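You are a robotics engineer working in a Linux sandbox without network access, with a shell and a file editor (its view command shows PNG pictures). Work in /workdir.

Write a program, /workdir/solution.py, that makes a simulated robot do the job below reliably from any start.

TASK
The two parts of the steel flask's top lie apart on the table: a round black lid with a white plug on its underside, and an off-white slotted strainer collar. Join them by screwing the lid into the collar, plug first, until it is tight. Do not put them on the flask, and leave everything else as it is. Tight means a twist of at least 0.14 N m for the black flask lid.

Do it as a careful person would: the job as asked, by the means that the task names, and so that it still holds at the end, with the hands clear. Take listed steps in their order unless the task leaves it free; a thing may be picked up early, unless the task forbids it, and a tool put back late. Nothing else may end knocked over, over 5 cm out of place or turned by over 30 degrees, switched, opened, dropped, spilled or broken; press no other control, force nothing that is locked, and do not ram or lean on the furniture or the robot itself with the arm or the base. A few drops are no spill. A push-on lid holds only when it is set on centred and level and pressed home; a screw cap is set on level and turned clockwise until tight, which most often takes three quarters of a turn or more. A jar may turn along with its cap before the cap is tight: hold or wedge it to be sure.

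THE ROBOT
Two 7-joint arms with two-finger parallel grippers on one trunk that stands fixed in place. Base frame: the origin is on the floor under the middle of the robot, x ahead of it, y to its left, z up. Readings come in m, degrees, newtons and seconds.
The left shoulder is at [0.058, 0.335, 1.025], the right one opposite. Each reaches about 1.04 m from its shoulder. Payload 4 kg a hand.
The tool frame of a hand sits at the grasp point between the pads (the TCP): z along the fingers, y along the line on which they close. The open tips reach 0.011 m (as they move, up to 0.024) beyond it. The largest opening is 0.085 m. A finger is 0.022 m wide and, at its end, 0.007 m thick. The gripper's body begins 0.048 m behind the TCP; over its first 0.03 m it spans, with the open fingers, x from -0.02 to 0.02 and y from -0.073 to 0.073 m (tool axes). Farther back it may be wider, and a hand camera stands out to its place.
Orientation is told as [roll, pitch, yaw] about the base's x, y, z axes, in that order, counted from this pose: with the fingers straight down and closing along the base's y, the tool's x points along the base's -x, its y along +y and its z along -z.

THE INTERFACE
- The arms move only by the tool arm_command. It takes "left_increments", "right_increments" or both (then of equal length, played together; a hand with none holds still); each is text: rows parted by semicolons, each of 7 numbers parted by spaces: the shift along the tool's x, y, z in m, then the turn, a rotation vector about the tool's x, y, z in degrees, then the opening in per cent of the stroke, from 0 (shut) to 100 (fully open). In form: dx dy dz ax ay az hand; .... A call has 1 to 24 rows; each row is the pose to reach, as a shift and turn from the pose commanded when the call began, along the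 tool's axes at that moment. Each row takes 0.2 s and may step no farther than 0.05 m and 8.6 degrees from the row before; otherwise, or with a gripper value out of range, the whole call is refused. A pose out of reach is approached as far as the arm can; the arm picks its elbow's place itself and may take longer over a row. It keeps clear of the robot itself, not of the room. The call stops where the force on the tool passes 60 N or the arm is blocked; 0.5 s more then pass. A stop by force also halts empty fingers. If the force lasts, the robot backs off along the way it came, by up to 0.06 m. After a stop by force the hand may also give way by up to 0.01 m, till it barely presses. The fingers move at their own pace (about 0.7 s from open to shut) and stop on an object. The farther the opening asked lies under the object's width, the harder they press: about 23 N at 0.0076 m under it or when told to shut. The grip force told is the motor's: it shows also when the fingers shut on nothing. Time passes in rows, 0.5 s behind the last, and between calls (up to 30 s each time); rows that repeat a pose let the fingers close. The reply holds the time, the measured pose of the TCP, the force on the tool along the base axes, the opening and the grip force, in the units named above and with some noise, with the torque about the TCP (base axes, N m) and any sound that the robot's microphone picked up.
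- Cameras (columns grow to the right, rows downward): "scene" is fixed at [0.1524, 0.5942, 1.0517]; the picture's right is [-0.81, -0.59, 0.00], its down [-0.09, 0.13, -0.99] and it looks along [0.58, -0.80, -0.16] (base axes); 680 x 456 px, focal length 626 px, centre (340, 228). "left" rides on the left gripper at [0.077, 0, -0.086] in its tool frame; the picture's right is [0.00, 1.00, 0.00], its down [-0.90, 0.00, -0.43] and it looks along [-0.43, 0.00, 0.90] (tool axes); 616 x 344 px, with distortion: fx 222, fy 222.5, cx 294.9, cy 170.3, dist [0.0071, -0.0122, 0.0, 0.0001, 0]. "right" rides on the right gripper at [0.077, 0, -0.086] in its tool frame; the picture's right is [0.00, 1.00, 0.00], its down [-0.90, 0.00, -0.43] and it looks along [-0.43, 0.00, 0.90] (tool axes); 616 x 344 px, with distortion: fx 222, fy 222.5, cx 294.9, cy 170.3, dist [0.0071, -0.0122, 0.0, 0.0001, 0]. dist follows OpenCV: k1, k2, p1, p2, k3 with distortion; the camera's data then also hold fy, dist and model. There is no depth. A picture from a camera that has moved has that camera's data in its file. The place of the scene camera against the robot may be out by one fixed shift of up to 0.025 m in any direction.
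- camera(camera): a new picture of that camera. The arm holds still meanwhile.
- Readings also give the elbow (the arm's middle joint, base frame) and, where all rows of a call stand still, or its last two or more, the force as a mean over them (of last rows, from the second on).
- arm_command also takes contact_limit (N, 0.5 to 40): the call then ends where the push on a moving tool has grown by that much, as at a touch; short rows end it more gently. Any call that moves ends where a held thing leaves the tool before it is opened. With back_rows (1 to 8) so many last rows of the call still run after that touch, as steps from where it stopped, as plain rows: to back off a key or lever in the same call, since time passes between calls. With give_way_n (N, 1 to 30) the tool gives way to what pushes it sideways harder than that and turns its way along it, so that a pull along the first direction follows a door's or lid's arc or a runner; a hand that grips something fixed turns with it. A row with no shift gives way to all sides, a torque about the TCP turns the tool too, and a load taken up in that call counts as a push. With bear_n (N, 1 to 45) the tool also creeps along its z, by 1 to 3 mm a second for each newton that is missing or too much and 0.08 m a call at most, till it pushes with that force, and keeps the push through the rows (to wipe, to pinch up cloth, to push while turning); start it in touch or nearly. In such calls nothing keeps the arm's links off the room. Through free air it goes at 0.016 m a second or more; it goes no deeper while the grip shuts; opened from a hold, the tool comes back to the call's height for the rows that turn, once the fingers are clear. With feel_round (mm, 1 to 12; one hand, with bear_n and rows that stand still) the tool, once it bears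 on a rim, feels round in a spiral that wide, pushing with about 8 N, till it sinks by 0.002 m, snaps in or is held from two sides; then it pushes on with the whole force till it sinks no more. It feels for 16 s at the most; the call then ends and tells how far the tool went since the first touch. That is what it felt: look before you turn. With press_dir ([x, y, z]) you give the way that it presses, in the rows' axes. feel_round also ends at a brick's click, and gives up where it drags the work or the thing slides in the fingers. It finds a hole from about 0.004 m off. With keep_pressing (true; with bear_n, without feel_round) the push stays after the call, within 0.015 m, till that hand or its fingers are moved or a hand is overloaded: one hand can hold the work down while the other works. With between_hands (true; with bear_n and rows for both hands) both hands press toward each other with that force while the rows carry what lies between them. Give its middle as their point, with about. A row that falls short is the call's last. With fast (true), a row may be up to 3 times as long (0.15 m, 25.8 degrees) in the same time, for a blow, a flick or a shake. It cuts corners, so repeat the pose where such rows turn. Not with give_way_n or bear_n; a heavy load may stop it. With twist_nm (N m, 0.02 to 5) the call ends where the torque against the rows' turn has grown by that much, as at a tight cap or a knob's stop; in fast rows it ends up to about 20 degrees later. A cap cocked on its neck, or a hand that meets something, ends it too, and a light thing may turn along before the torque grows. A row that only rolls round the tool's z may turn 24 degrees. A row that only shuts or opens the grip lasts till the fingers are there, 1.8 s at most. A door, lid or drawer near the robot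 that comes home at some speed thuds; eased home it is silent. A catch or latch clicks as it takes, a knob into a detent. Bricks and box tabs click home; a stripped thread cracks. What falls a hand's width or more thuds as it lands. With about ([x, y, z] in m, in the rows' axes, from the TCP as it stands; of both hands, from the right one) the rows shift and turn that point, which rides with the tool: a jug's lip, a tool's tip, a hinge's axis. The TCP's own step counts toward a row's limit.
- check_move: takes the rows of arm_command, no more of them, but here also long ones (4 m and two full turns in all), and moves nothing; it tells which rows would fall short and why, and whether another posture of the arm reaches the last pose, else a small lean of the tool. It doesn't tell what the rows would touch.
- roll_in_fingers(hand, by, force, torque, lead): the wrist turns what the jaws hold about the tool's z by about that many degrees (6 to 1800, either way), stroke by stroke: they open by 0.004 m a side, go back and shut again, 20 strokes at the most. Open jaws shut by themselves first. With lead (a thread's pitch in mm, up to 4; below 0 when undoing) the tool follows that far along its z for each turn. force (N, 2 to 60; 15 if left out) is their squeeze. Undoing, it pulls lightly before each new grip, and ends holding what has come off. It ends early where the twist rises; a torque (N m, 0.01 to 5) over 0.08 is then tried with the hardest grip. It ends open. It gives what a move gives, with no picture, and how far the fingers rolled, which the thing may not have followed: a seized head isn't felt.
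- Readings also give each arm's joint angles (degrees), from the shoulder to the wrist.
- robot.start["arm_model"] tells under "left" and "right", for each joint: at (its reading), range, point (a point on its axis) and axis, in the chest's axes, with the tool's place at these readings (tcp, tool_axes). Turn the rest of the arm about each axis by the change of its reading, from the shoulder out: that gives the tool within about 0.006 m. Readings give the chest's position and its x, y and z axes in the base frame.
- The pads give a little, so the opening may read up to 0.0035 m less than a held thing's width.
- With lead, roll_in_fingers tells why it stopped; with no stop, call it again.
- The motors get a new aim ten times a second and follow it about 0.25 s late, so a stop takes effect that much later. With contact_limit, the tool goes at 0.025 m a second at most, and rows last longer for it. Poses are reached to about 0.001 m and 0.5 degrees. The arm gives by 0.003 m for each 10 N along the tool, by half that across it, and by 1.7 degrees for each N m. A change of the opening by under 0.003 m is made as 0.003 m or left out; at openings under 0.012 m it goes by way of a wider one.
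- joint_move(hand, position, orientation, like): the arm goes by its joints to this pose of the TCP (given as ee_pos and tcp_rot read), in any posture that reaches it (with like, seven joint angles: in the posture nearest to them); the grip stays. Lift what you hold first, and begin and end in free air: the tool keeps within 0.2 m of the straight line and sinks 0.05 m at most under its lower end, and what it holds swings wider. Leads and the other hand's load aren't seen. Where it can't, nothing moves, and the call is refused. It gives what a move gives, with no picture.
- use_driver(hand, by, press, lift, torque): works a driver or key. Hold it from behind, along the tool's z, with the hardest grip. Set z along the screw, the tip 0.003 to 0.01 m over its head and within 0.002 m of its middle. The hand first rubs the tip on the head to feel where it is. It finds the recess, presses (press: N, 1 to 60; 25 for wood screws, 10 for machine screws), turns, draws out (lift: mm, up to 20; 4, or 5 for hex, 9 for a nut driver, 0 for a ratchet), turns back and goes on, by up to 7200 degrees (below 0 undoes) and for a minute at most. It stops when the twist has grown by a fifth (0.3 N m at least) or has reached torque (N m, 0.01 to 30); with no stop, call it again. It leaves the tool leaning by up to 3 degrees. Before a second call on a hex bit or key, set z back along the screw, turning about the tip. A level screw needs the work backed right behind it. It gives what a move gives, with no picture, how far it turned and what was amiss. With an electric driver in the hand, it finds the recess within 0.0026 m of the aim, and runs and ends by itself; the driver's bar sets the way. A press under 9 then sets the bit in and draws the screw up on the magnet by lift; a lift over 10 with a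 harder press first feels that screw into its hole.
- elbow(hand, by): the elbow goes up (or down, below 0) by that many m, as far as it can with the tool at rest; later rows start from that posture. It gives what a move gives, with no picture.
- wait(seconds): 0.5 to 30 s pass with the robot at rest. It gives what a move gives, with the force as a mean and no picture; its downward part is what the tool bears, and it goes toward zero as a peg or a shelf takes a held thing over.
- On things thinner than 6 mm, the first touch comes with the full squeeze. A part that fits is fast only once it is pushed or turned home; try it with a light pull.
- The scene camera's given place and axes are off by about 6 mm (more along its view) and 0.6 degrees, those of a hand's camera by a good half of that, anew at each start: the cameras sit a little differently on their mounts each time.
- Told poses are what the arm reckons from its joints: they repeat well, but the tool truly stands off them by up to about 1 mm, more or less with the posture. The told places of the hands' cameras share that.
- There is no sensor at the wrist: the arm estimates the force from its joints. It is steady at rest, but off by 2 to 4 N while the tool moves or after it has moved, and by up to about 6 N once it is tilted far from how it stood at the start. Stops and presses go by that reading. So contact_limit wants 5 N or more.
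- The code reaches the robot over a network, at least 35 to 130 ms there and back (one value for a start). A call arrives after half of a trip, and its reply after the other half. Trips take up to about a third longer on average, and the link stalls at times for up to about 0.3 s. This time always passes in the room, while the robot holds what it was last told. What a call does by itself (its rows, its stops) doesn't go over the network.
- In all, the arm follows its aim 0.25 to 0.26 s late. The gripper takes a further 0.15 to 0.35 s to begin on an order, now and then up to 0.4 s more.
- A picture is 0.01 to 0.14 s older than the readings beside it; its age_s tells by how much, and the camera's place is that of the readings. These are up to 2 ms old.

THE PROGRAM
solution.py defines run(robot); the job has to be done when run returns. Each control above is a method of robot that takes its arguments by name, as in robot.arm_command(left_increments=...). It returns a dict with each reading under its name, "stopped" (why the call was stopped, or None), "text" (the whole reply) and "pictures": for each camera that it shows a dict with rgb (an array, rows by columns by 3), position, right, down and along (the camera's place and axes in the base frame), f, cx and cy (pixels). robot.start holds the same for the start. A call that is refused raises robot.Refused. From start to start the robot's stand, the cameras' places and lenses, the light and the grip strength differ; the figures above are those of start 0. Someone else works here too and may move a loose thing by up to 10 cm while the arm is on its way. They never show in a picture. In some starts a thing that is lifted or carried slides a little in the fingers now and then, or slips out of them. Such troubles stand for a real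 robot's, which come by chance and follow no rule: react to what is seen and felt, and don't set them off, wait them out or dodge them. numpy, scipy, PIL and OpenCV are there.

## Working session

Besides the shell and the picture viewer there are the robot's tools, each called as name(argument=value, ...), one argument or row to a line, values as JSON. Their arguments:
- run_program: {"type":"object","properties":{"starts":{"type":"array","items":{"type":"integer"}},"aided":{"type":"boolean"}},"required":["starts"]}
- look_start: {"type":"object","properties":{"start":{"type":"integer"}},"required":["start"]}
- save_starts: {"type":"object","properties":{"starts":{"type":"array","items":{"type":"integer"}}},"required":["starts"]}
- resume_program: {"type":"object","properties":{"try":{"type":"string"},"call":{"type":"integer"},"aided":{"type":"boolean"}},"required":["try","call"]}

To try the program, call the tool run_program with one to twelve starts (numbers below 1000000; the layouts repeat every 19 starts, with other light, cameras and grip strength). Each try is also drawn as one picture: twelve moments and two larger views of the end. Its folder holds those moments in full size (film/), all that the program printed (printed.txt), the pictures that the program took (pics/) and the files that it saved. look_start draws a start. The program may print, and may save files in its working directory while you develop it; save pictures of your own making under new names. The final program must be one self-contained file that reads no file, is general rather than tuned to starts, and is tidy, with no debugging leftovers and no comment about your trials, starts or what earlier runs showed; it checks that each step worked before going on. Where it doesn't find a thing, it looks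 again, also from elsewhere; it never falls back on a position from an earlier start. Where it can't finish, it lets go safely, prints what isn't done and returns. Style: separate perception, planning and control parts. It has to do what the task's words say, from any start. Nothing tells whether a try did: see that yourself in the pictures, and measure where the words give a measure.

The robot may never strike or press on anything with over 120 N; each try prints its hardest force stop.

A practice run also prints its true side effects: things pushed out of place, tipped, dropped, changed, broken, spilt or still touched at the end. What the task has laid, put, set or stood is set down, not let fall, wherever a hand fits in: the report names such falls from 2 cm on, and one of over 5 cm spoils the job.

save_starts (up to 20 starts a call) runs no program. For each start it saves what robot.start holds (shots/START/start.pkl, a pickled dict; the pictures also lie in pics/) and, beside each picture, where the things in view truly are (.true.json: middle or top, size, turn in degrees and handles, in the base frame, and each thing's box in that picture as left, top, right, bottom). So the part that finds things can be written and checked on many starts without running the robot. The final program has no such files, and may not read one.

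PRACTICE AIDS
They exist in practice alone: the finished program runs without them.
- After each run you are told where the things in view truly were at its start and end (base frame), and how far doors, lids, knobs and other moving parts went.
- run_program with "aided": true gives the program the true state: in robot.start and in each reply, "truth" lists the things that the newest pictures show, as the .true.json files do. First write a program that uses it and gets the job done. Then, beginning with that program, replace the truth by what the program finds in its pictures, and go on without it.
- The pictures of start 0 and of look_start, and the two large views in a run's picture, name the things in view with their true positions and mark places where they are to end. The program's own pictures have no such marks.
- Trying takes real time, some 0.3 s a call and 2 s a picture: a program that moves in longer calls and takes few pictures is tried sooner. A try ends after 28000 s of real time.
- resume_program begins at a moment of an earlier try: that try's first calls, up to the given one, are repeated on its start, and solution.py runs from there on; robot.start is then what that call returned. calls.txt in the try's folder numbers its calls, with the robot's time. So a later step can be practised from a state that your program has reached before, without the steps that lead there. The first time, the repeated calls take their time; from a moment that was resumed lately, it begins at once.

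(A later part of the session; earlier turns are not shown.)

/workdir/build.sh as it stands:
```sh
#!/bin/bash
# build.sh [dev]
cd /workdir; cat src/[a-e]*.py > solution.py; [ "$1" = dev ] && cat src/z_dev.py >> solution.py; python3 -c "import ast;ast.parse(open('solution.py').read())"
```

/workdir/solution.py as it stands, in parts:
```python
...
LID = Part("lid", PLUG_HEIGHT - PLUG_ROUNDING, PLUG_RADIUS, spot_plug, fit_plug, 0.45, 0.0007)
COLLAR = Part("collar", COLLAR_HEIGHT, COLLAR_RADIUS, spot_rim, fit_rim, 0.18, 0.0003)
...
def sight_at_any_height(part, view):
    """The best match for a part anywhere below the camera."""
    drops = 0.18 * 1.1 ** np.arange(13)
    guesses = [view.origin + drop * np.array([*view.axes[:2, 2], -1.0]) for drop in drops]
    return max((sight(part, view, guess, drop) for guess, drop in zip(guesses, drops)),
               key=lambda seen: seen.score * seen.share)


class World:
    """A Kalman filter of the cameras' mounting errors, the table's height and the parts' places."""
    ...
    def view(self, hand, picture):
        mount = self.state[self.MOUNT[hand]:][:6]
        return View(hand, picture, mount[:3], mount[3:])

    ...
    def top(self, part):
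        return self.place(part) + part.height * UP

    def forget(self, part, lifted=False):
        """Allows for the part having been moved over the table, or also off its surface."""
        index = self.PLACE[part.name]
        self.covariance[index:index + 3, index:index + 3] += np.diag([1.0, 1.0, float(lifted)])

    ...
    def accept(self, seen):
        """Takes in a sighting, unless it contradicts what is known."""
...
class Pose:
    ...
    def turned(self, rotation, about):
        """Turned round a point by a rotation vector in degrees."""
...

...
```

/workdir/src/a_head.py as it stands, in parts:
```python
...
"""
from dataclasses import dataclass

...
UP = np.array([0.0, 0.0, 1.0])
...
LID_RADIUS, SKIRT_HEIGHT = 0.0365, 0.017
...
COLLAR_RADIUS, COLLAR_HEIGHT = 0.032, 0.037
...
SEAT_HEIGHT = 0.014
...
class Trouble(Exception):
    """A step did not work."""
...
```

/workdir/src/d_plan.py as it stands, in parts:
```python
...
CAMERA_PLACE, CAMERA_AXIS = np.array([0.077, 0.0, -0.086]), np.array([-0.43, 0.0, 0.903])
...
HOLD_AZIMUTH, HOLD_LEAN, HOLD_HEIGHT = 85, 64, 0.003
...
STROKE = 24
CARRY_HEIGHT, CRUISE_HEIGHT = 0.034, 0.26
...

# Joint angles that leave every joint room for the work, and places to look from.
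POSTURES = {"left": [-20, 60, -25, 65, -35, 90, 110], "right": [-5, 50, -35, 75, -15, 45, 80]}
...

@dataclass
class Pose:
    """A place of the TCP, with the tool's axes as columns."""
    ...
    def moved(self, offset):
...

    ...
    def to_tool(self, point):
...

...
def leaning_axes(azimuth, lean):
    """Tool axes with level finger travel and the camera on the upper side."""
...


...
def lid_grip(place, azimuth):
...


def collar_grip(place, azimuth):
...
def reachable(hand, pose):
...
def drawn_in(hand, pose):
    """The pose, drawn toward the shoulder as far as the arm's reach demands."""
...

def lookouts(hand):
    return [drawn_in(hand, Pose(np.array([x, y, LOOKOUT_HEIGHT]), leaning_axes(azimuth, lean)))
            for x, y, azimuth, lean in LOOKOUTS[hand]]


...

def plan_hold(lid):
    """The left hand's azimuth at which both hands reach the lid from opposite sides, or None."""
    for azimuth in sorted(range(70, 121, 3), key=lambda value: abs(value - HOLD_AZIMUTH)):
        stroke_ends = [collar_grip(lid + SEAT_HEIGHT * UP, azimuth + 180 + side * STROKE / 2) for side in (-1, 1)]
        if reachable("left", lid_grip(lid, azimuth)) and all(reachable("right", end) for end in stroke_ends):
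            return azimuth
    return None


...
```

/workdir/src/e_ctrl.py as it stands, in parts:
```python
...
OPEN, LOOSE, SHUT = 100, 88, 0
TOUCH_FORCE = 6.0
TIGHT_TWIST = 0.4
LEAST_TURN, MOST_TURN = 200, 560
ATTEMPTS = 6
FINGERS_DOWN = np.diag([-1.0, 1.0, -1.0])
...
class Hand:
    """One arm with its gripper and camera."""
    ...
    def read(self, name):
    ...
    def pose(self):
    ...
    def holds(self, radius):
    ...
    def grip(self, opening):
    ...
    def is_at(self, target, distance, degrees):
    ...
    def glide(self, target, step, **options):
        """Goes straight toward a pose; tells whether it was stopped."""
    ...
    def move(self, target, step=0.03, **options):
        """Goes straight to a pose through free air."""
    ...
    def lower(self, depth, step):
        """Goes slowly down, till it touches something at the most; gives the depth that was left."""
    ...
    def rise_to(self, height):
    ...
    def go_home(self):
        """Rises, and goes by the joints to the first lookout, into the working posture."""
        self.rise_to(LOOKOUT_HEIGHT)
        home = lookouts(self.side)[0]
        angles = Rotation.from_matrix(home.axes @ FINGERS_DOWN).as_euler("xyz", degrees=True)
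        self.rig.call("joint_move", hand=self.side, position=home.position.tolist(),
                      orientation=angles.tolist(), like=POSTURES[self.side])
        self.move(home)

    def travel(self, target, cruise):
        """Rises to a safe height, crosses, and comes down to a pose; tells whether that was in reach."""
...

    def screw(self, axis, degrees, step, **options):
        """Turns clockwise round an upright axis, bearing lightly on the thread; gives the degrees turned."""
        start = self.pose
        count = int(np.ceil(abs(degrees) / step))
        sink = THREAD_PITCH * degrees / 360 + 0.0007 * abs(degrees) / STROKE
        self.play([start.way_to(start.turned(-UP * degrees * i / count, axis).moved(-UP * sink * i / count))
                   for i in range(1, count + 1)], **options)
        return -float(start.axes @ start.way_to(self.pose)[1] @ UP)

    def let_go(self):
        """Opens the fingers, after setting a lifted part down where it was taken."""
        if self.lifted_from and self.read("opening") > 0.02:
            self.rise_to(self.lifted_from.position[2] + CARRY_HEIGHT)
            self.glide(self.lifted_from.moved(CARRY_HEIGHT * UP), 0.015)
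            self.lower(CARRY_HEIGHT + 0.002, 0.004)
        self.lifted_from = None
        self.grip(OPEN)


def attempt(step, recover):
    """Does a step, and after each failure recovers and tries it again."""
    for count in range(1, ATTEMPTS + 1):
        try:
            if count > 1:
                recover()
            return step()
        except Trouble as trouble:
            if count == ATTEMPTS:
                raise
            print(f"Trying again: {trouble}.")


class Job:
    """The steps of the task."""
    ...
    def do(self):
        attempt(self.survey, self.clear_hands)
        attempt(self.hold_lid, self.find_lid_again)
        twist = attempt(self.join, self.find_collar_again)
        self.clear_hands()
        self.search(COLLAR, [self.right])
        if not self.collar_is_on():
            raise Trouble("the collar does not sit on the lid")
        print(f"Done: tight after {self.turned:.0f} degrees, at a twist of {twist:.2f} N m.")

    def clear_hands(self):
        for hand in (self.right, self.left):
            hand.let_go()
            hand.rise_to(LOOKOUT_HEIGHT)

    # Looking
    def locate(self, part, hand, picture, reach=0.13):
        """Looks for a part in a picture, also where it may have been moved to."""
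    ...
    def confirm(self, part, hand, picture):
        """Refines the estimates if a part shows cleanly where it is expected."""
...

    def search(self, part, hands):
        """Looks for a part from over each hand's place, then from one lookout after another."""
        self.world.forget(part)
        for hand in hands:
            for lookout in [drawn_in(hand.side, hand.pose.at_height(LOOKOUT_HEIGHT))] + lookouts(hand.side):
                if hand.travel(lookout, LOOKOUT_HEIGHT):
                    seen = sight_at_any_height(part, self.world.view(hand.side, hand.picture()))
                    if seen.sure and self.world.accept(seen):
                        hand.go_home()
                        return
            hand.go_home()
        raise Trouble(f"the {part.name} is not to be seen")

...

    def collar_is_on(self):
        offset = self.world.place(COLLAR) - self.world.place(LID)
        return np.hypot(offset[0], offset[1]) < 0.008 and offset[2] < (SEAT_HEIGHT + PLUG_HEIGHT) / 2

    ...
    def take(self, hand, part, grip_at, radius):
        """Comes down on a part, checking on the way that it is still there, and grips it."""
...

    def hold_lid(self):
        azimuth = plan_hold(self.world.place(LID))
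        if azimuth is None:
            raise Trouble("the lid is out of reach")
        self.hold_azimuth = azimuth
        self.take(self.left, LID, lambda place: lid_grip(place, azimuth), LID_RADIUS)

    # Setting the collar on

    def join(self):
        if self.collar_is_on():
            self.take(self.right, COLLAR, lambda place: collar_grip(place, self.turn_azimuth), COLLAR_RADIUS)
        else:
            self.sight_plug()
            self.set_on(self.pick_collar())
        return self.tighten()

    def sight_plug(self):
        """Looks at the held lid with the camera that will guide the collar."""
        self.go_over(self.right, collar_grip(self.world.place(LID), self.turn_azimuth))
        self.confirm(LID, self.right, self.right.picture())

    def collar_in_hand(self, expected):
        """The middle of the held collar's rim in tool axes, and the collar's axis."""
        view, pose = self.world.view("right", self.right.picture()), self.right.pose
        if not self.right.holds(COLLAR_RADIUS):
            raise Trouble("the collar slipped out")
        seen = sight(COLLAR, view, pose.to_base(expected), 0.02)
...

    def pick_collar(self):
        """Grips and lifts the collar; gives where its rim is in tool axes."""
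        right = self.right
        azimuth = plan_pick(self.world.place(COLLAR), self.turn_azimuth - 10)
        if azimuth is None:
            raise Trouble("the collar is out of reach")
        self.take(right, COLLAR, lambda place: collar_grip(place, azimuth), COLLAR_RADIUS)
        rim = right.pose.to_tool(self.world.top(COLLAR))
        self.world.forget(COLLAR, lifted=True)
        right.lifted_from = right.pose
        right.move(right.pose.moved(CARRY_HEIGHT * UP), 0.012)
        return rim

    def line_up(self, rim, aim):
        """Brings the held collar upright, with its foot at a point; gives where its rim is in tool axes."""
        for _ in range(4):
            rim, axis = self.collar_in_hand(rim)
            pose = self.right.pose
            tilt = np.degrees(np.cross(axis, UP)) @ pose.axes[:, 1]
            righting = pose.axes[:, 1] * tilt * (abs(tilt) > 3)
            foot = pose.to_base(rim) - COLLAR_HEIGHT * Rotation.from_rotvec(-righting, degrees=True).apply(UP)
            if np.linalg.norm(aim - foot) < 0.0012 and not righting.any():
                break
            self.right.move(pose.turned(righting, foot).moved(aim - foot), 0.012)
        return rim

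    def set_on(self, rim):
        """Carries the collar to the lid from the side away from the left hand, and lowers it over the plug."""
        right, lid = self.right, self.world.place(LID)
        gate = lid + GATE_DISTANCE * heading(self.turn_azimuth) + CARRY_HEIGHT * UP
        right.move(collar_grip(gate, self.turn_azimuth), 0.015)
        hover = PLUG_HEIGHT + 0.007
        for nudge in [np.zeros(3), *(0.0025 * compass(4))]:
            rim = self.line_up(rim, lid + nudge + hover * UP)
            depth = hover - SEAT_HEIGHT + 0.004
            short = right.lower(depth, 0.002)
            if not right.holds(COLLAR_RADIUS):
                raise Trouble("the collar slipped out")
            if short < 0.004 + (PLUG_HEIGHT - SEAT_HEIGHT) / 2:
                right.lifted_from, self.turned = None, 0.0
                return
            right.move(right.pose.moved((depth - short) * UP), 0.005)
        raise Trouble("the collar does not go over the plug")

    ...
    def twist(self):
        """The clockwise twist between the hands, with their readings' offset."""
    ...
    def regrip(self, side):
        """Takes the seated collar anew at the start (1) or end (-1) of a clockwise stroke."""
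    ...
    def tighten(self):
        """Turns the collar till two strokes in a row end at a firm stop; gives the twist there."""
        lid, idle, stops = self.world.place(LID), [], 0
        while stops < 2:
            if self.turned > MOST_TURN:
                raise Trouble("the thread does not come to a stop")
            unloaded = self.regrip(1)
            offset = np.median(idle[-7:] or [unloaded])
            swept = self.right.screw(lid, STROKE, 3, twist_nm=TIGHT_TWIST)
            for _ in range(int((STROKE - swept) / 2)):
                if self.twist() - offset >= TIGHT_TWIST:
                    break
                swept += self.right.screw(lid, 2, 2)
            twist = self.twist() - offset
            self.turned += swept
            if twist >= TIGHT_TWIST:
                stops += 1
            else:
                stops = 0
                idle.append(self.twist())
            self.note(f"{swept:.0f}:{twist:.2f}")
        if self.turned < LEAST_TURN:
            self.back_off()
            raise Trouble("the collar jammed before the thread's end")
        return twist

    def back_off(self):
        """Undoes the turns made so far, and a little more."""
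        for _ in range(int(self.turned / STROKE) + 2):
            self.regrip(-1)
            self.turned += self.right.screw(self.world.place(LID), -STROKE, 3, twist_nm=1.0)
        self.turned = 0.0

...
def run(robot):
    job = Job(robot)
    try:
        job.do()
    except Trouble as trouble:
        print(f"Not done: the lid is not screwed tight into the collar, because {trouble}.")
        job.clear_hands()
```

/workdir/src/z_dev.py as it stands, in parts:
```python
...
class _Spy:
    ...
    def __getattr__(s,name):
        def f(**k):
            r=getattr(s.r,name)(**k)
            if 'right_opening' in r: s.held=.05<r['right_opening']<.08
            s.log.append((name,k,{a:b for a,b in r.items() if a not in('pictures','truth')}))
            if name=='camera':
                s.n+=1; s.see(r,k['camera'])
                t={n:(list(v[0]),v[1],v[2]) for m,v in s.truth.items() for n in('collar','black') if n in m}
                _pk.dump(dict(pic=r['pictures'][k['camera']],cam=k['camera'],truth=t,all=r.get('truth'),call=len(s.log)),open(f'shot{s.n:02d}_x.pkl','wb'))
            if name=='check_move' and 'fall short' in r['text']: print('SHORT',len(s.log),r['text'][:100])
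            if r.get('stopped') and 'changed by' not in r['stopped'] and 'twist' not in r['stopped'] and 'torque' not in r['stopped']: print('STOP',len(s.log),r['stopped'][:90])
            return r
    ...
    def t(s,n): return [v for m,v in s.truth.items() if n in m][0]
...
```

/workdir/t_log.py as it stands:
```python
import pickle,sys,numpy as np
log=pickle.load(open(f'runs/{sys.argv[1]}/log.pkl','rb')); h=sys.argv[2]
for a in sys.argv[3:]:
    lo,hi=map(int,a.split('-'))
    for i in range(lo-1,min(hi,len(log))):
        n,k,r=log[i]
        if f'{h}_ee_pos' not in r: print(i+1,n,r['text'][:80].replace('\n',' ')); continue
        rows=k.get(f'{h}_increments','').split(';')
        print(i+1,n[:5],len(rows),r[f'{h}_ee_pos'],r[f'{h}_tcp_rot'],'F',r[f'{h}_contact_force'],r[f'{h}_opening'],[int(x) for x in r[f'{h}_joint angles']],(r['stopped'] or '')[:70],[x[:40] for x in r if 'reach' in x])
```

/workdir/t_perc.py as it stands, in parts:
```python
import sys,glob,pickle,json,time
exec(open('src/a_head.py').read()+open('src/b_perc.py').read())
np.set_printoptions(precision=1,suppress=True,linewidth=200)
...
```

```bash
cd /workdir
python3 - <<'E'
s=open('src/d_plan.py').read()
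a=s.index('# Joint angles that leave'); b=s.index('@dataclass\nclass Pose')
s=s[:a]+'''# Joint angles that leave every joint room for the work.
POSTURES = {"left": [-20, 60, -25, 65, -35, 90, 110], "right": [-5, 50, -35, 75, -15, 45, 80]}

# Stations high over the work (x, y, azimuth, lean): out of the other hand's way, and to look from.
STATION_HEIGHT = 1.04
HOMES = {"left": (0.62, 0.32, 85, 60), "right": (0.62, -0.26, 255, 45)}
LOOKOUTS = {"left": [HOMES["left"], (0.70, 0.20, 110, 45), (0.55, 0.20, 100, 30), (0.65, 0.42, 110, 35)],
            "right": [(0.64, -0.12, 255, 45), (0.72, -0.05, 255, 45), (0.58, 0.05, 255, 40),
                      (0.50, -0.15, 255, 25), HOMES["right"]]}
SURVEY_VIEWS = [(150, 25), (85, 0)]


'''+s[b:]
a=s.index('def lookouts(hand):'); b=s.index('def plan_hold(')
s=s[:a]+'''def station(hand, x, y, azimuth, lean):
    return drawn_in(hand, Pose(np.array([x, y, STATION_HEIGHT]), leaning_axes(azimuth, lean)))


def viewpoint(hand, target, azimuth, lean):
    """A pose from which the hand's camera looks at a point."""
    axes = leaning_axes(azimuth, lean)
    return drawn_in(hand, Pose(target - axes @ (CAMERA_PLACE + 0.26 * CAMERA_AXIS), axes))


def lookouts(hand, near=None):
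    """Poses to search from; the first one overlooks the likeliest place, if there is one."""
    places = LOOKOUTS[hand]
    if near is not None:
        azimuth, lean = HOMES[hand][2:]
        places = [(*viewpoint(hand, near, azimuth, lean).position[:2], azimuth, lean)] + places
    return [station(hand, *place) for place in places]


'''+s[b:]
a=s.index('def plan_hold(')
s=s[:a]+'''def nearest_first(azimuths, wanted):
    return sorted(azimuths, key=lambda azimuth: abs(azimuth - wanted))


def plan_work(lid):
    """The place nearest to the lid at which the hands reach it from opposite sides, and the left one's azimuth."""
    for shift in np.arange(0, 0.15, 0.005):
        place = lid - [shift, 0, 0]
        for azimuth in nearest_first(range(70, 121, 3), HOLD_AZIMUTH):
            ends = [collar_grip(place + SEAT_HEIGHT * UP, azimuth + 180 + side * STROKE / 2) for side in (-1, 1)]
            if reachable("left", lid_grip(place, azimuth)) and all(reachable("right", end) for end in ends):
                return place, azimuth
    raise Trouble("the lid is out of both hands' reach")


def plan_hold(lid, wanted):
    """The left hand's azimuth for taking the lid."""
    for azimuth in nearest_first(range(70, 151, 3), wanted):
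        if reachable("left", lid_grip(lid, azimuth)):
            return azimuth
    raise Trouble("the lid is out of reach")


def plan_pick(collar, wanted):
    """The right hand's azimuth for taking the collar."""
    for azimuth in nearest_first(range(200, 301, 5), wanted):
        if reachable("right", collar_grip(collar, azimuth)):
            return azimuth
    raise Trouble("the collar is out of reach")


'''
open('src/d_plan.py','w').write(s)

s=open('src/e_ctrl.py').read()
def rep(a,b):
    global s
    assert s.count(a)==1,(s.count(a),a)
    s=s.replace(a,b)
s=s.replace('LOOKOUT_HEIGHT','STATION_HEIGHT')
rep('TOUCH_FORCE = 6.0','TOUCH_FORCE = 7.0')
rep('''goes by the joints to the first lookout, into the working posture."""''','''goes by the joints out of the other hand's way, into the working posture."""''')
rep('home = lookouts(self.side)[0]','home = station(self.side, *HOMES[self.side])')
rep('''        self.search(COLLAR, [self.right])
        if not self.collar_is_on():
            raise Trouble("the collar does not sit on the lid")
''','''        self.search(COLLAR, [self.right], self.world.top(LID))
        if np.linalg.norm((self.world.place(COLLAR) - self.world.place(LID))[:2]) > 0.02:
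            raise Trouble("the parts did not stay where they were let go")
''')
rep('''            hand.let_go()
            hand.rise_to(STATION_HEIGHT)
''','''            hand.let_go()
            hand.go_home()
''')
a=s.index('    def search('); b=s.index('    def collar_is_on')
s=s[:a]+'''    def search(self, part, hands, near=None):
        """Looks for a part from one lookout after another; gives the hand and the picture that found it."""
        self.world.forget(part)
        for hand in hands:
            for lookout in lookouts(hand.side, near):
                if hand.travel(lookout, STATION_HEIGHT):
                    picture = hand.picture()
                    seen = sight_at_any_height(part, self.world.view(hand.side, picture))
                    if seen.sure and self.world.accept(seen):
                        hand.go_home()
                        return hand, picture
            hand.go_home()
        raise Trouble(f"the {part.name} is not to be seen")

    def survey(self):
        """Finds both parts, and looks at them from several sides to calibrate the cameras."""
        self.world = World()
        for hand in (self.left, self.right):
            hand.rise_to(STATION_HEIGHT)
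        for hand in (self.left, self.right):
            hand.go_home()
        self.search(LID, [self.left, self.right])
        self.confirm(LID, *self.search(COLLAR, [self.right, self.left]))
        for azimuth, lean in SURVEY_VIEWS:
            if self.left.travel(viewpoint("left", self.world.top(LID), azimuth, lean), self.cruise):
                picture = self.left.picture()
                self.locate(LID, self.left, picture)
                self.confirm(COLLAR, self.left, picture)
        for hand in (self.right, self.left):
            for part in (LID, COLLAR):
                self.confirm(part, hand, self.rig.robot.start["pictures"][hand.side])
        if self.world.table_error > 0.003:
            raise Trouble("the table's height is unsure")

    def find_lid_again(self):
        self.left.let_go()
        self.search(LID, [self.left, self.right], self.world.top(LID))

    def find_collar_again(self):
        self.right.let_go()
        self.search(COLLAR, [self.right], self.world.top(COLLAR))
        if not self.left.holds(LID_RADIUS):
            self.find_lid_again()
            self.hold_lid()

'''+s[b:]
a=s.index('    def hold_lid('); b=s.index('    def sight_plug')
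s=s[:a]+'''    def hold_lid(self):
        """Grips the lid by its skirt, and draws it nearer if the right hand could not work there."""
        left = self.left
        azimuth = plan_hold(self.world.place(LID), plan_work(self.world.place(LID))[1])
        self.take(left, LID, lambda place: lid_grip(place, azimuth), LID_RADIUS)
        place, self.hold_azimuth = plan_work(self.world.place(LID))
        if left.is_at(lid_grip(place, self.hold_azimuth), 0.008, 4):
            return
        left.lift(0.008)
        left.move(lid_grip(place, self.hold_azimuth).moved(0.008 * UP), 0.005)
        left.set_down(0.008)
        self.world.forget(LID)
        if not (self.locate(LID, left, left.picture()) and left.holds(LID_RADIUS)):
            raise Trouble("the lid slipped out")

    # Setting the collar on

    def join(self):
        """Takes the collar, sets it on the lid unless it is there already, and screws it tight."""
        self.sight_plug()
        azimuth = plan_pick(self.world.place(COLLAR), self.turn_azimuth - 10)
        self.take(self.right, COLLAR, lambda place: collar_grip(place, azimuth), COLLAR_RADIUS)
        if not self.collar_is_on():
            self.set_on()
        return self.tighten()

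'''+s[b:]
a=s.index('    def pick_collar('); b=s.index('    def line_up')
s=s[:a]+s[b:]
rep('''    def set_on(self, rim):''','''    def set_on(self):''')
rep('''        gate = lid +''','''        rim = right.pose.to_tool(self.world.top(COLLAR))
        self.world.forget(COLLAR, lifted=True)
        right.lift(CARRY_HEIGHT)
        gate = lid +''')
a=s.index('    def let_go('); b=s.index('def attempt(')
s=s[:a]+'''    def lift(self, height):
        self.lifted_from = self.pose
        self.move(self.pose.moved(height * UP), 0.012)

    def set_down(self, height):
        self.lower(height + 0.001, 0.003)
        self.lifted_from = None

    def let_go(self):
        """Opens the fingers, after setting a lifted part down where it was taken."""
        if self.lifted_from and self.read("opening") > 0.02:
            height = self.pose.position[2] - self.lifted_from.position[2]
            self.glide(self.lifted_from.moved(height * UP), 0.015)
            self.set_down(height)
        self.lifted_from = None
        self.grip(OPEN)


'''+s[b:]
rep('''        job.clear_hands()
''','''        with suppress(Trouble):
            job.clear_hands()
''')
open('src/e_ctrl.py','w').write(s)
s=open('src/a_head.py').read()
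rep('from dataclasses import dataclass','from contextlib import suppress\nfrom dataclasses import dataclass')
open('src/a_head.py','w').write(s)

s=open('src/z_dev.py').read()
rep('''            if name=='check_move' and''','''                if k['camera']=='right' and s.held and 'collar' in t:
                    R=Rotation.from_euler('xyz',s.last['right_tcp_rot'],degrees=True).as_matrix()@FINGERS_DOWN
                    o=R.T@(np.array(t['collar'][0])-s.last['right_ee_pos'])*1000
                    if np.linalg.norm(o-[-14,0,21.5])>4.5 or t['collar'][1]<177: print('INHAND',len(s.log),o.round(),t['collar'][1])
            if name=='arm_command':
                s.last=r
                for h in('left','right'):
                    if np.linalg.norm(r[h+'_contact_force'])>14: print('FORCE',len(s.log),h,r[h+'_contact_force'])
            if name=='check_move' and''')
open('src/z_dev.py','w').write(s)
E
./build.sh dev; python3 -m pyflakes solution.py 2>/dev/null | head
```

```text
(no output)
```

run_program(
  starts=[45,46,47,48,49,50,51,52],
  aided=true,
)

```text
start 45: the program ran to its end; ended at 209 s after 142 calls; force stops 0; side effects: none; picture: runs/020_start45/film.png
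truly, at the start (base frame, m): white strainer collar middle [0.736, -0.002, 0.758], turned -90.0 degrees; black flask lid middle [0.694, 0.128, 0.752], turned -90.0 degrees; wipe pack lid middle [0.685, -0.205, 0.79], turned to -0.0 degrees (shut 0.0, open 150.0); used toothpick middle [0.698, 0.052, 0.741], turned -114.0 degrees; crumpled wipe middle [0.641, -0.002, 0.748], its own corners [[0.618, 0.064, 0.745], [0.59, -0.021, 0.75], [0.663, -0.08, 0.749], [0.656, 0.081, 0.743]], 51% lying open; wet wipe pack middle [0.685, -0.206, 0.766], turned -158.0 degrees; folded wipe middle [0.796, 0.134, 0.74], its own corners [[0.861, 0.198, 0.74], [0.828, 0.036, 0.74], [0.77, 0.058, 0.74], [0.855, 0.193, 0.741]], 63% lying open
truly, at the end (base frame, m): 
truly, parts that move: wipe pack lid turns from 0 (shut) to 150 (open) degrees: -0 at the start, -0 to -0 on the way, -0 at the end; flat remote channel up key slides from 0 (shut) to 1 (open) mm: -0 at the start, -0 to -0 on the way, -0 at the end; flat remote channel down key slides from 0 (shut) to 1 (open) mm: -0 at the start, -0 to -0 on the way, -0 at the end; flat remote mute key slides from 0 (shut) to 1 (open) mm: -0 at the start, -0 to -0 on the way, -0 at the end; flat remote back key slides from 0 (shut) to 1 (open) mm: -0 at the start, -0 to -0 on the way, -0 at the end; flat remote volume down key slides from 0 (shut) to 1 (open) mm: -0 at the start, -0 to -0 on the way, -0 at the end; flat remote brighter key slides from 0 (shut) to 1 (open) mm: -0 at the start, -0 to -0 on the way, -0 at the end; flat remote number nine key slides from 0 (shut) to 1 (open) mm: -0 at the start, -0 to -0 on the way, -0 at the end
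survey 22 T-1.3+-0.9 lid 1.7,1.4 col 1.8,1.6
hold_lid 33 lid 2.0,1.2 43.4 0.7604
set_on 55 T0.1 lid 1.1,1.2 c-l 0,0,20 180 180 rel 349.0
tighten 128 T0.1 lid 2.1,1.2 c-l 0,0,16 180 180 rel 350.0
Done: tight after 355 degrees, at a twist of 0.61 N m.
16 24:0.11 24:0.13 17:0.61 4:0.61

start 46: the program ran to its end; ended at 213 s after 140 calls; force stops 0; side effects: none; picture: runs/020_start46/film.png
truly, at the start (base frame, m): white strainer collar middle [0.736, -0.052, 0.758], turned -90.0 degrees; wipe pack lid middle [0.685, -0.255, 0.79], turned to -0.0 degrees (shut 0.0, open 150.0); wet wipe pack middle [0.685, -0.255, 0.766], turned -158.0 degrees; crumpled wipe middle [0.641, -0.052, 0.748], its own corners [[0.618, 0.014, 0.745], [0.59, -0.071, 0.75], [0.663, -0.13, 0.749], [0.656, 0.031, 0.743]], 51% lying open; used toothpick middle [0.697, 0.002, 0.741], turned -114.0 degrees; steel flask middle [0.871, -0.08, 0.846], turned 150.0 degrees; black flask lid middle [0.694, 0.078, 0.752], turned -90.0 degrees; steel cup middle [0.915, -0.373, 0.766], turned -90.0 degrees
truly, at the end (base frame, m): white strainer collar middle [0.692, 0.077, 0.769], turned -83.0 degrees; wipe pack lid middle [0.685, -0.255, 0.79], turned to -0.0 degrees (shut 0.0, open 150.0); wet wipe pack middle [0.685, -0.255, 0.766], turned -158.0 degrees; crumpled wipe middle [0.641, -0.052, 0.748], its own corners [[0.618, 0.014, 0.745], [0.59, -0.071, 0.75], [0.663, -0.13, 0.749], [0.656, 0.031, 0.743]], 51% lying open; steel flask middle [0.871, -0.08, 0.846], turned 150.0 degrees; black flask lid middle [0.692, 0.077, 0.752], turned -94.0 degrees; used toothpick middle [0.697, 0.002, 0.741], turned -114.0 degrees; folded wipe middle [0.796, 0.084, 0.74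], its own corners [[0.861, 0.148, 0.74], [0.828, -0.014, 0.74], [0.77, 0.008, 0.74], [0.855, 0.144, 0.741]], 63% lying open; steel cup middle [0.915, -0.373, 0.766], turned -90.0 degrees
truly, parts that move: wipe pack lid turns from 0 (shut) to 150 (open) degrees: -0 at the start, -0 to -0 on the way, -0 at the end; flat remote brighter key slides from 0 (shut) to 1 (open) mm: -0 at the start, -0 to -0 on the way, -0 at the end; flat remote number nine key slides from 0 (shut) to 1 (open) mm: -0 at the start, -0 to -0 on the way, -0 at the end; flat remote channel up key slides from 0 (shut) to 1 (open) mm: -0 at the start, -0 to -0 on the way, -0 at the end; flat remote channel down key slides from 0 (shut) to 1 (open) mm: -0 at the start, -0 to -0 on the way, -0 at the end; flat remote mute key slides from 0 (shut) to 1 (open) mm: -0 at the start, -0 to -0 on the way, -0 at the end; flat remote number three key slides from 0 (shut) to 1 (open) mm: -0 at the start, -0 to -0 on the way, -0 at the end; flat remote power key slides from 0 (shut) to 1 (open) mm: -0 at the start, -0 to -0 on the way, -0 at the end
survey 26 T-0.9+-0.9 lid -0.5,2.1 col 0.0,2.2
hold_lid 37 lid -1.6,2.0 38.8 0.76
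set_on 59 T-0.4 lid -1.0,1.5 c-l 0,0,20 180 180 rel 349.0
tighten 126 T-0.4 lid 1.0,1.5 c-l 0,0,16 180 180 rel 349.0
Done: tight after 363 degrees, at a twist of 0.65 N m.
16 24:-0.01 24:0.10 23:0.42 4:0.65

start 47: the program ran to its end; ended at 209 s after 145 calls; force stops 0; side effects: none; picture: runs/020_start47/film.png
truly, at the start (base frame, m): white strainer collar middle [0.686, -0.052, 0.758], turned -90.0 degrees; black flask lid middle [0.644, 0.078, 0.752], turned -90.0 degrees; used toothpick middle [0.647, 0.002, 0.741], turned -114.0 degrees; wipe pack lid middle [0.635, -0.255, 0.79], turned to -0.0 degrees (shut 0.0, open 150.0); crumpled wipe middle [0.591, -0.052, 0.748], its own corners [[0.568, 0.014, 0.745], [0.54, -0.071, 0.75], [0.612, -0.13, 0.749], [0.606, 0.031, 0.743]], 51% lying open; folded wipe middle [0.746, 0.084, 0.74], its own corners [[0.811, 0.148, 0.74], [0.778, -0.014, 0.74], [0.72, 0.008, 0.74], [0.805, 0.143, 0.741]], 63% lying open; wet wipe pack middle [0.635, -0.256, 0.766], turned -158.0 degrees; water bottle middle [0.869, -0.005, 0.829], turned -90.0 degrees; steel flask middle [0.821, -0.08, 0.846], turned 150.0 degrees
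truly, at the end (base frame, m): 
truly, parts that move: wipe pack lid turns from 0 (shut) to 150 (open) degrees: -0 at the start, -0 to -0 on the way, -0 at the end; flat remote brighter key slides from 0 (shut) to 1 (open) mm: -0 at the start, -0 to -0 on the way, -0 at the end; flat remote number nine key slides from 0 (shut) to 1 (open) mm: -0 at the start, -0 to -0 on the way, -0 at the end; flat remote channel up key slides from 0 (shut) to 1 (open) mm: -0 at the start, -0 to -0 on the way, -0 at the end; flat remote channel down key slides from 0 (shut) to 1 (open) mm: -0 at the start, -0 to -0 on the way, -0 at the end; flat remote mute key slides from 0 (shut) to 1 (open) mm: -0 at the start, -0 to -0 on the way, -0 at the end; flat remote number three key slides from 0 (shut) to 1 (open) mm: -0 at the start, -0 to -0 on the way, -0 at the end; flat remote power key slides from 0 (shut) to 1 (open) mm: -0 at the start, -0 to -0 on the way, -0 at the end
survey 26 T-1.4+-0.9 lid 0.6,-0.1 col 0.9,-0.2
hold_lid 37 lid 0.1,-0.3 42.5 0.7582
set_on 59 T-0.8 lid -0.1,-1.3 c-l 0,-1,20 179 179 rel 350.0
tighten 132 T-0.8 lid 1.9,-4.3 c-l 0,-1,16 180 180 rel 350.0
Done: tight after 368 degrees, at a twist of 0.77 N m.
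17 24:0.15 23:0.30 5:0.98 4:0.77

start 48: the program ran to its end; ended at 212 s after 136 calls; force stops 0; side effects: none; picture: runs/020_start48/film.png
truly, at the start (base frame, m): white strainer collar middle [0.736, -0.002, 0.758], turned -90.0 degrees; wipe pack lid middle [0.685, -0.205, 0.79], turned to -0.0 degrees (shut 0.0, open 150.0); wet wipe pack middle [0.685, -0.205, 0.766], turned -158.0 degrees; crumpled wipe middle [0.641, -0.002, 0.748], its own corners [[0.618, 0.064, 0.745], [0.59, -0.021, 0.75], [0.663, -0.08, 0.749], [0.656, 0.081, 0.743]], 51% lying open; used toothpick middle [0.697, 0.052, 0.741], turned -114.0 degrees; black flask lid middle [0.694, 0.128, 0.752], turned -90.0 degrees; steel flask middle [0.871, -0.03, 0.846], turned 150.0 degrees
truly, at the end (base frame, m): white strainer collar middle [0.693, 0.128, 0.769], turned -86.0 degrees; wipe pack lid middle [0.685, -0.205, 0.79], turned to -0.0 degrees (shut 0.0, open 150.0); wet wipe pack middle [0.685, -0.205, 0.766], turned -158.0 degrees; black flask lid middle [0.693, 0.128, 0.752], turned -97.0 degrees; crumpled wipe middle [0.641, -0.002, 0.748], its own corners [[0.618, 0.064, 0.745], [0.59, -0.021, 0.75], [0.663, -0.08, 0.749], [0.656, 0.081, 0.743]], 51% lying open; folded wipe middle [0.796, 0.134, 0.74], its own corners [[0.861, 0.198, 0.74], [0.828, 0.036, 0.74], [0.77, 0.058, 0.74], [0.855, 0.194, 0.741]], 63% lying open; steel flask middle [0.871, -0.03, 0.846], turned 150.0 degrees; used toothpick middle [0.697, 0.052, 0.741], turned -114.0 degrees; steel cup middle [0.915, -0.323, 0.766], turned -90.0 degrees
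truly, parts that move: wipe pack lid turns from 0 (shut) to 150 (open) degrees: -0 at the start, -0 to -0 on the way, -0 at the end; flat remote channel up key slides from 0 (shut) to 1 (open) mm: -0 at the start, -0 to -0 on the way, -0 at the end; flat remote channel down key slides from 0 (shut) to 1 (open) mm: -0 at the start, -0 to -0 on the way, -0 at the end; flat remote mute key slides from 0 (shut) to 1 (open) mm: -0 at the start, -0 to -0 on the way, -0 at the end; flat remote back key slides from 0 (shut) to 1 (open) mm: -0 at the start, -0 to -0 on the way, -0 at the end; flat remote volume down key slides from 0 (shut) to 1 (open) mm: -0 at the start, -0 to -0 on the way, -0 at the end; flat remote brighter key slides from 0 (shut) to 1 (open) mm: -0 at the start, -0 to -0 on the way, -0 at the end; flat remote number nine key slides from 0 (shut) to 1 (open) mm: -0 at the start, -0 to -0 on the way, -0 at the end
survey 22 T-0.7+-1.1 lid -0.5,-0.3 col -0.2,0.6
hold_lid 33 lid -0.1,-0.3 25.4 0.7591
set_on 55 T-1.0 lid 0.5,-0.1 c-l 0,0,21 180 180 rel 350.0
tighten 124 T-1.0 lid 1.5,-0.1 c-l 0,0,16 179 180 rel 349.0
Done: tight after 364 degrees, at a twist of 0.74 N m.
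16 24:-0.01 23:-0.01 22:0.54 7:0.74

start 49: the program ran to its end; ended at 222 s after 144 calls; force stops 0; side effects: none; picture: runs/020_start49/film.png
truly, at the start (base frame, m): white strainer collar middle [0.736, -0.052, 0.758], turned -90.0 degrees; wipe pack lid middle [0.685, -0.255, 0.79], turned to -0.0 degrees (shut 0.0, open 150.0); wet wipe pack middle [0.685, -0.256, 0.766], turned -158.0 degrees; crumpled wipe middle [0.641, -0.052, 0.748], its own corners [[0.618, 0.014, 0.745], [0.59, -0.071, 0.75], [0.662, -0.13, 0.749], [0.656, 0.031, 0.743]], 51% lying open; black flask lid middle [0.694, 0.078, 0.752], turned -90.0 degrees; used toothpick middle [0.697, 0.002, 0.741], turned -114.0 degrees; steel flask middle [0.871, -0.08, 0.846], turned 150.0 degrees; folded wipe middle [0.796, 0.084, 0.74], its own corners [[0.861, 0.148, 0.74], [0.828, -0.014, 0.74], [0.77, 0.008, 0.74], [0.855, 0.143, 0.741]], 63% lying open
truly, at the end (base frame, m): white strainer collar middle [0.692, 0.078, 0.769], turned -85.0 degrees; wipe pack lid middle [0.685, -0.255, 0.79], turned to -0.0 degrees (shut 0.0, open 150.0); wet wipe pack middle [0.685, -0.256, 0.766], turned -158.0 degrees; crumpled wipe middle [0.641, -0.052, 0.748], its own corners [[0.618, 0.014, 0.745], [0.59, -0.071, 0.75], [0.662, -0.13, 0.749], [0.656, 0.031, 0.743]], 51% lying open; steel flask middle [0.871, -0.08, 0.846], turned 150.0 degrees; black flask lid middle [0.692, 0.078, 0.752], turned -95.0 degrees; used toothpick middle [0.697, 0.002, 0.741], turned -114.0 degrees; folded wipe middle [0.796, 0.084, 0.74], its own corners [[0.861, 0.148, 0.74], [0.828, -0.014, 0.74], [0.77, 0.008, 0.74], [0.855, 0.143, 0.741]], 63% lying open; steel cup middle [0.915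, -0.373, 0.766], turned -90.0 degrees
truly, parts that move: wipe pack lid turns from 0 (shut) to 150 (open) degrees: -0 at the start, -0 to -0 on the way, -0 at the end; flat remote brighter key slides from 0 (shut) to 1 (open) mm: -0 at the start, -0 to -0 on the way, -0 at the end; flat remote number nine key slides from 0 (shut) to 1 (open) mm: -0 at the start, -0 to -0 on the way, -0 at the end; flat remote number six key slides from 0 (shut) to 1 (open) mm: -0 at the start, -0 to -0 on the way, -0 at the end; flat remote number three key slides from 0 (shut) to 1 (open) mm: -0 at the start, -0 to -0 on the way, -0 at the end; flat remote channel up key slides from 0 (shut) to 1 (open) mm: -0 at the start, -0 to -0 on the way, -0 at the end; flat remote channel down key slides from 0 (shut) to 1 (open) mm: -0 at the start, -0 to -0 on the way, -0 at the end; flat remote power key slides from 0 (shut) to 1 (open) mm: -0 at the start, -0 to -0 on the way, -0 at the end
survey 24 T0.7+-1.2 lid 0.3,0.4 col 0.1,0.8
hold_lid 35 lid 0.5,0.5 29.3 0.7607
set_on 57 T0.3 lid 0.2,1.3 c-l 0,0,20 180 180 rel 350.0
tighten 130 T0.3 lid 2.2,-0.7 c-l 0,0,16 179 179 rel 350.0
Done: tight after 370 degrees, at a twist of 0.63 N m.
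17 24:0.02 23:0.32 8:0.70 2:0.63

start 50: the program ran to its end; ended at 212 s after 146 calls; force stops 0; side effects: none; picture: runs/020_start50/film.png
truly, at the start (base frame, m): white strainer collar middle [0.736, -0.052, 0.758], turned -90.0 degrees; wipe pack lid middle [0.685, -0.255, 0.79], turned to -0.0 degrees (shut 0.0, open 150.0); black flask lid middle [0.694, 0.078, 0.752], turned -90.0 degrees; wet wipe pack middle [0.685, -0.256, 0.766], turned -158.0 degrees; crumpled wipe middle [0.641, -0.052, 0.748], its own corners [[0.618, 0.014, 0.745], [0.59, -0.071, 0.75], [0.662, -0.13, 0.749], [0.656, 0.031, 0.743]], 51% lying open; folded wipe middle [0.796, 0.084, 0.74], its own corners [[0.861, 0.148, 0.74], [0.828, -0.014, 0.74], [0.77, 0.008, 0.74], [0.855, 0.143, 0.741]], 63% lying open; used toothpick middle [0.697, 0.002, 0.741], turned -114.0 degrees; steel flask middle [0.871, -0.08, 0.846], turned 150.0 degrees
truly, at the end (base frame, m): 
truly, parts that move: wipe pack lid turns from 0 (shut) to 150 (open) degrees: -0 at the start, -0 to -0 on the way, -0 at the end; flat remote brighter key slides from 0 (shut) to 1 (open) mm: -0 at the start, -0 to -0 on the way, -0 at the end; flat remote number nine key slides from 0 (shut) to 1 (open) mm: -0 at the start, -0 to -0 on the way, -0 at the end; flat remote number six key slides from 0 (shut) to 1 (open) mm: -0 at the start, -0 to -0 on the way, -0 at the end; flat remote number three key slides from 0 (shut) to 1 (open) mm: -0 at the start, -0 to -0 on the way, -0 at the end; flat remote channel up key slides from 0 (shut) to 1 (open) mm: -0 at the start, -0 to -0 on the way, -0 at the end; flat remote channel down key slides from 0 (shut) to 1 (open) mm: -0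 at the start, -0 to -0 on the way, -0 at the end; flat remote power key slides from 0 (shut) to 1 (open) mm: -0 at the start, -0 to -0 on the way, -0 at the end
survey 24 T-1.0+-0.9 lid -0.2,-0.2 col -0.6,0.8
hold_lid 35 lid -0.0,-0.7 26.4 0.7597
set_on 57 T-0.1 lid -0.8,-0.7 c-l 0,-1,20 179 180 rel 350.0
tighten 133 T-0.1 lid 3.2,-1.7 c-l 0,0,16 180 180 rel 350.0
Done: tight after 369 degrees, at a twist of 0.74 N m.
17 24:0.10 23:0.26 7:0.84 4:0.74

start 51: the program ran to its end; ended at 206 s after 141 calls; force stops 0; side effects: none; picture: runs/020_start51/film.png
truly, at the start (base frame, m): white strainer collar middle [0.736, -0.052, 0.758], turned -90.0 degrees; wipe pack lid middle [0.685, -0.255, 0.79], turned to -0.0 degrees (shut 0.0, open 150.0); wet wipe pack middle [0.685, -0.256, 0.766], turned -158.0 degrees; black flask lid middle [0.694, 0.078, 0.752], turned -90.0 degrees; crumpled wipe middle [0.641, -0.052, 0.748], its own corners [[0.618, 0.014, 0.745], [0.59, -0.071, 0.75], [0.662, -0.13, 0.749], [0.656, 0.031, 0.743]], 51% lying open; used toothpick middle [0.697, 0.002, 0.741], turned -114.0 degrees; folded wipe middle [0.796, 0.084, 0.74], its own corners [[0.861, 0.148, 0.74], [0.828, -0.014, 0.74], [0.77, 0.008, 0.74], [0.855, 0.143, 0.741]], 63% lying open
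truly, at the end (base frame, m): 
truly, parts that move: wipe pack lid turns from 0 (shut) to 150 (open) degrees: -0 at the start, -0 to -0 on the way, -0 at the end; flat remote volume down key slides from 0 (shut) to 1 (open) mm: -0 at the start, -0 to -0 on the way, -0 at the end; flat remote brighter key slides from 0 (shut) to 1 (open) mm: -0 at the start, -0 to -0 on the way, -0 at the end; flat remote number nine key slides from 0 (shut) to 1 (open) mm: -0 at the start, -0 to -0 on the way, -0 at the end; flat remote channel up key slides from 0 (shut) to 1 (open) mm: -0 at the start, -0 to -0 on the way, -0 at the end; flat remote channel down key slides from 0 (shut) to 1 (open) mm: -0 at the start, -0 to -0 on the way, -0 at the end; flat remote mute key slides from 0 (shut) to 1 (open) mm: -0 at the start, -0 to -0 on the way, -0 at the end; flat remote number three key slides from 0 (shut) to 1 (open) mm: -0 at the start, -0 to -0 on the way, -0 at the end
survey 23 T-0.1+-1.2 lid -0.4,-0.3 col 0.5,0.3
hold_lid 33 lid -0.2,-0.2 33.0 0.7596
set_on 55 T-0.4 lid -0.3,-0.3 c-l 0,-1,20 179 180 rel 350.0
tighten 127 T-0.4 lid 2.7,0.7 c-l 0,0,16 180 180 rel 350.0
Done: tight after 366 degrees, at a twist of 0.65 N m.
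17 24:0.07 22:-0.25 5:0.77 3:0.65

start 52: the program ran to its end; ended at 209 s after 142 calls; force stops 0; side effects: none; picture: runs/020_start52/film.png
truly, at the start (base frame, m): white strainer collar middle [0.736, -0.052, 0.758], turned -90.0 degrees; wipe pack lid middle [0.685, -0.255, 0.79], turned to -0.0 degrees (shut 0.0, open 150.0); wet wipe pack middle [0.685, -0.256, 0.766], turned -158.0 degrees; black flask lid middle [0.694, 0.078, 0.752], turned -90.0 degrees; crumpled wipe middle [0.641, -0.052, 0.748], its own corners [[0.618, 0.014, 0.745], [0.59, -0.071, 0.75], [0.662, -0.13, 0.749], [0.656, 0.031, 0.743]], 51% lying open; used toothpick middle [0.697, 0.002, 0.741], turned -114.0 degrees; folded wipe middle [0.796, 0.084, 0.74], its own corners [[0.861, 0.148, 0.74], [0.828, -0.014, 0.74], [0.77, 0.008, 0.74], [0.855, 0.143, 0.741]], 63% lying open
truly, at the end (base frame, m): 
truly, parts that move: wipe pack lid turns from 0 (shut) to 150 (open) degrees: -0 at the start, -0 to -0 on the way, -0 at the end; flat remote brighter key slides from 0 (shut) to 1 (open) mm: -0 at the start, -0 to -0 on the way, -0 at the end; flat remote number nine key slides from 0 (shut) to 1 (open) mm: -0 at the start, -0 to -0 on the way, -0 at the end; flat remote channel up key slides from 0 (shut) to 1 (open) mm: -0 at the start, -0 to -0 on the way, -0 at the end; flat remote channel down key slides from 0 (shut) to 1 (open) mm: -0 at the start, -0 to -0 on the way, -0 at the end; flat remote mute key slides from 0 (shut) to 1 (open) mm: -0 at the start, -0 to -0 on the way, -0 at the end; flat remote number three key slides from 0 (shut) to 1 (open) mm: -0 at the start, -0 to -0 on the way, -0 at the end; flat remote power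 key slides from 0 (shut) to 1 (open) mm: -0 at the start, -0 to -0 on the way, -0 at the end
survey 22 T-1.0+-1.1 lid 0.2,0.5 col -0.4,1.5
hold_lid 33 lid -0.1,0.2 38.2 0.7587
set_on 55 T-0.2 lid -0.4,0.3 c-l 0,0,20 180 180 rel 350.0
tighten 129 T-0.2 lid 3.6,-1.7 c-l 0,0,16 180 180 rel 350.0
Done: tight after 368 degrees, at a twist of 1.03 N m.
17 24:0.13 23:-0.04 7:1.07 4:1.03
```

```bash
cd /workdir && cp -r src old/src_v2
python3 - <<'E'
s=open('src/e_ctrl.py').read()
def rep(a,b):
    global s
    assert s.count(a)==1,(s.count(a),a)
    s=s.replace(a,b)
rep('''            swept = self.right.screw(lid, STROKE, 3, twist_nm=TIGHT_TWIST)
            for _ in range(int((STROKE - swept) / 2)):
                if self.twist() - offset >= TIGHT_TWIST:
                    break
                swept += self.right.screw(lid, 2, 2)
''','''            swept = self.right.screw(lid, STROKE, twist_nm=TIGHT_TWIST)
            for _ in range(int((STROKE - swept) / TURN_STEP)):
                if self.twist() - offset >= TIGHT_TWIST:
                    break
                swept += self.right.screw(lid, TURN_STEP)
''')
rep('-STROKE, 3, twist_nm=1.0','-STROKE, twist_nm=2 * TIGHT_TWIST')
rep('def screw(self, axis, degrees, step, **options):','def screw(self, axis, degrees, **options):')
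rep('abs(degrees) / step','abs(degrees) / TURN_STEP')
rep('LEAST_TURN, MOST_TURN = 200, 560','TURN_STEP, LEAST_TURN, MOST_TURN = 1.5, 200, 560')
open('src/e_ctrl.py','w').write(s)
E
cat > build.sh <<'E'
#!/bin/bash
# build.sh [dev|fault]
cd /workdir; cat src/[a-e]*.py > solution.py; [ "$1" = fault ] && cat src/y_fault.py >> solution.py; [ -n "$1" ] && cat src/z_dev.py >> solution.py; python3 -c "import ast;ast.parse(open('solution.py').read())"
E
cat > t_key.py <<'E'
import pickle,sys
for n in sys.argv[1:]:
    import glob
    s=pickle.load(open(sorted(glob.glob(f'runs/*_start{n}/start.pkl'))[-1],'rb')); print(n,s['left_ee_pos'])
E
python3 t_key.py 45 46 47 48 49 50 51 52 22 28 38 44
cat > src/y_fault.py <<'E'


# ======== fault injection, dev only
_FAULT={}
_base=run
def run(robot):
    key=round(robot.start['left_ee_pos'][0],3); kind,arg=_FAULT.get(key,(None,None)); print('FAULT',kind,arg)
    done=[]
    def drop(job,offset,height):
        r=job.right; r.glide(collar_grip(job.world.place(LID)+[offset[0],offset[1],height],job.turn_azimuth),.012)
        r.grip(OPEN); r.grip(SHUT)
    if kind=='drop':
        f=Job.line_up
        def g(self,rim,aim):
            if not done: done.append(1); drop(self,arg,CARRY_HEIGHT)
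            return f(self,rim,aim)
        Job.line_up=g
    if kind=='tilt':
        f=Hand.lift
        def g(self,h):
            if not done:
                done.append(1); p=self.pose; self.grip(OPEN); self.move(p.turned(p.axes[:,1]*arg[0],p.position+p.axes[:,2]*.01).moved(UP*arg[1])); self.grip(SHUT)
                f(self,h); self.move(p.moved(h*UP)); return
            f(self,h)
        Hand.lift=g
    if kind=='undo':
        f=Job.clear_hands
        def g(self):
            z=self.regrip(-1); out=[]; a=0
            for i in range(24):
                a+=self.right.screw(self.world.place(LID),-1.0); out.append('%.0f:%.2f'%(a,self.twist()))
            print('undo',round(z,2),' '.join(out)); robot.camera(camera='right'); c,l=robot.t('collar'),robot.t('black'); print('rel',(l[2]-c[2])%360)
            z=self.regrip(-1); out=[]
            for i in range(10):
                a+=self.right.screw(self.world.place(LID),-2.0); out.append('%.0f:%.2f'%(a,self.twist()))
            print('undo2',' '.join(out))
            f(self)
        Job.clear_hands=g
    _base(robot)
E
```

```text
45 [0.5153, 0.2721, 1.0114]
46 [0.4806, 0.2541, 1.0364]
47 [0.5075, 0.1943, 0.9936]
48 [0.4581, 0.2923, 1.0536]
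49 [0.4951, 0.2237, 1.023]
50 [0.5601, 0.282, 0.9707]
51 [0.5065, 0.1971, 1.055]
52 [0.5097, 0.1884, 1.0272]
22 [0.4776, 0.2606, 1.0313]
28 [0.5506, 0.3006, 0.9833]
38 [0.5009, 0.21, 1.007]
44 [0.5493, 0.3024, 0.964]
```

```bash
cd /workdir && sed -i "s/^_FAULT={}/_FAULT={.515:('undo',0),.481:('drop',(0,-.075)),.495:('drop',(0,-.05)),.458:('drop',(0,-.025)),.560:('drop',(0.002,-.007)),.510:('tilt',(9,.003))}/" src/y_fault.py && ./build.sh fault
```

```text
(no output)
```

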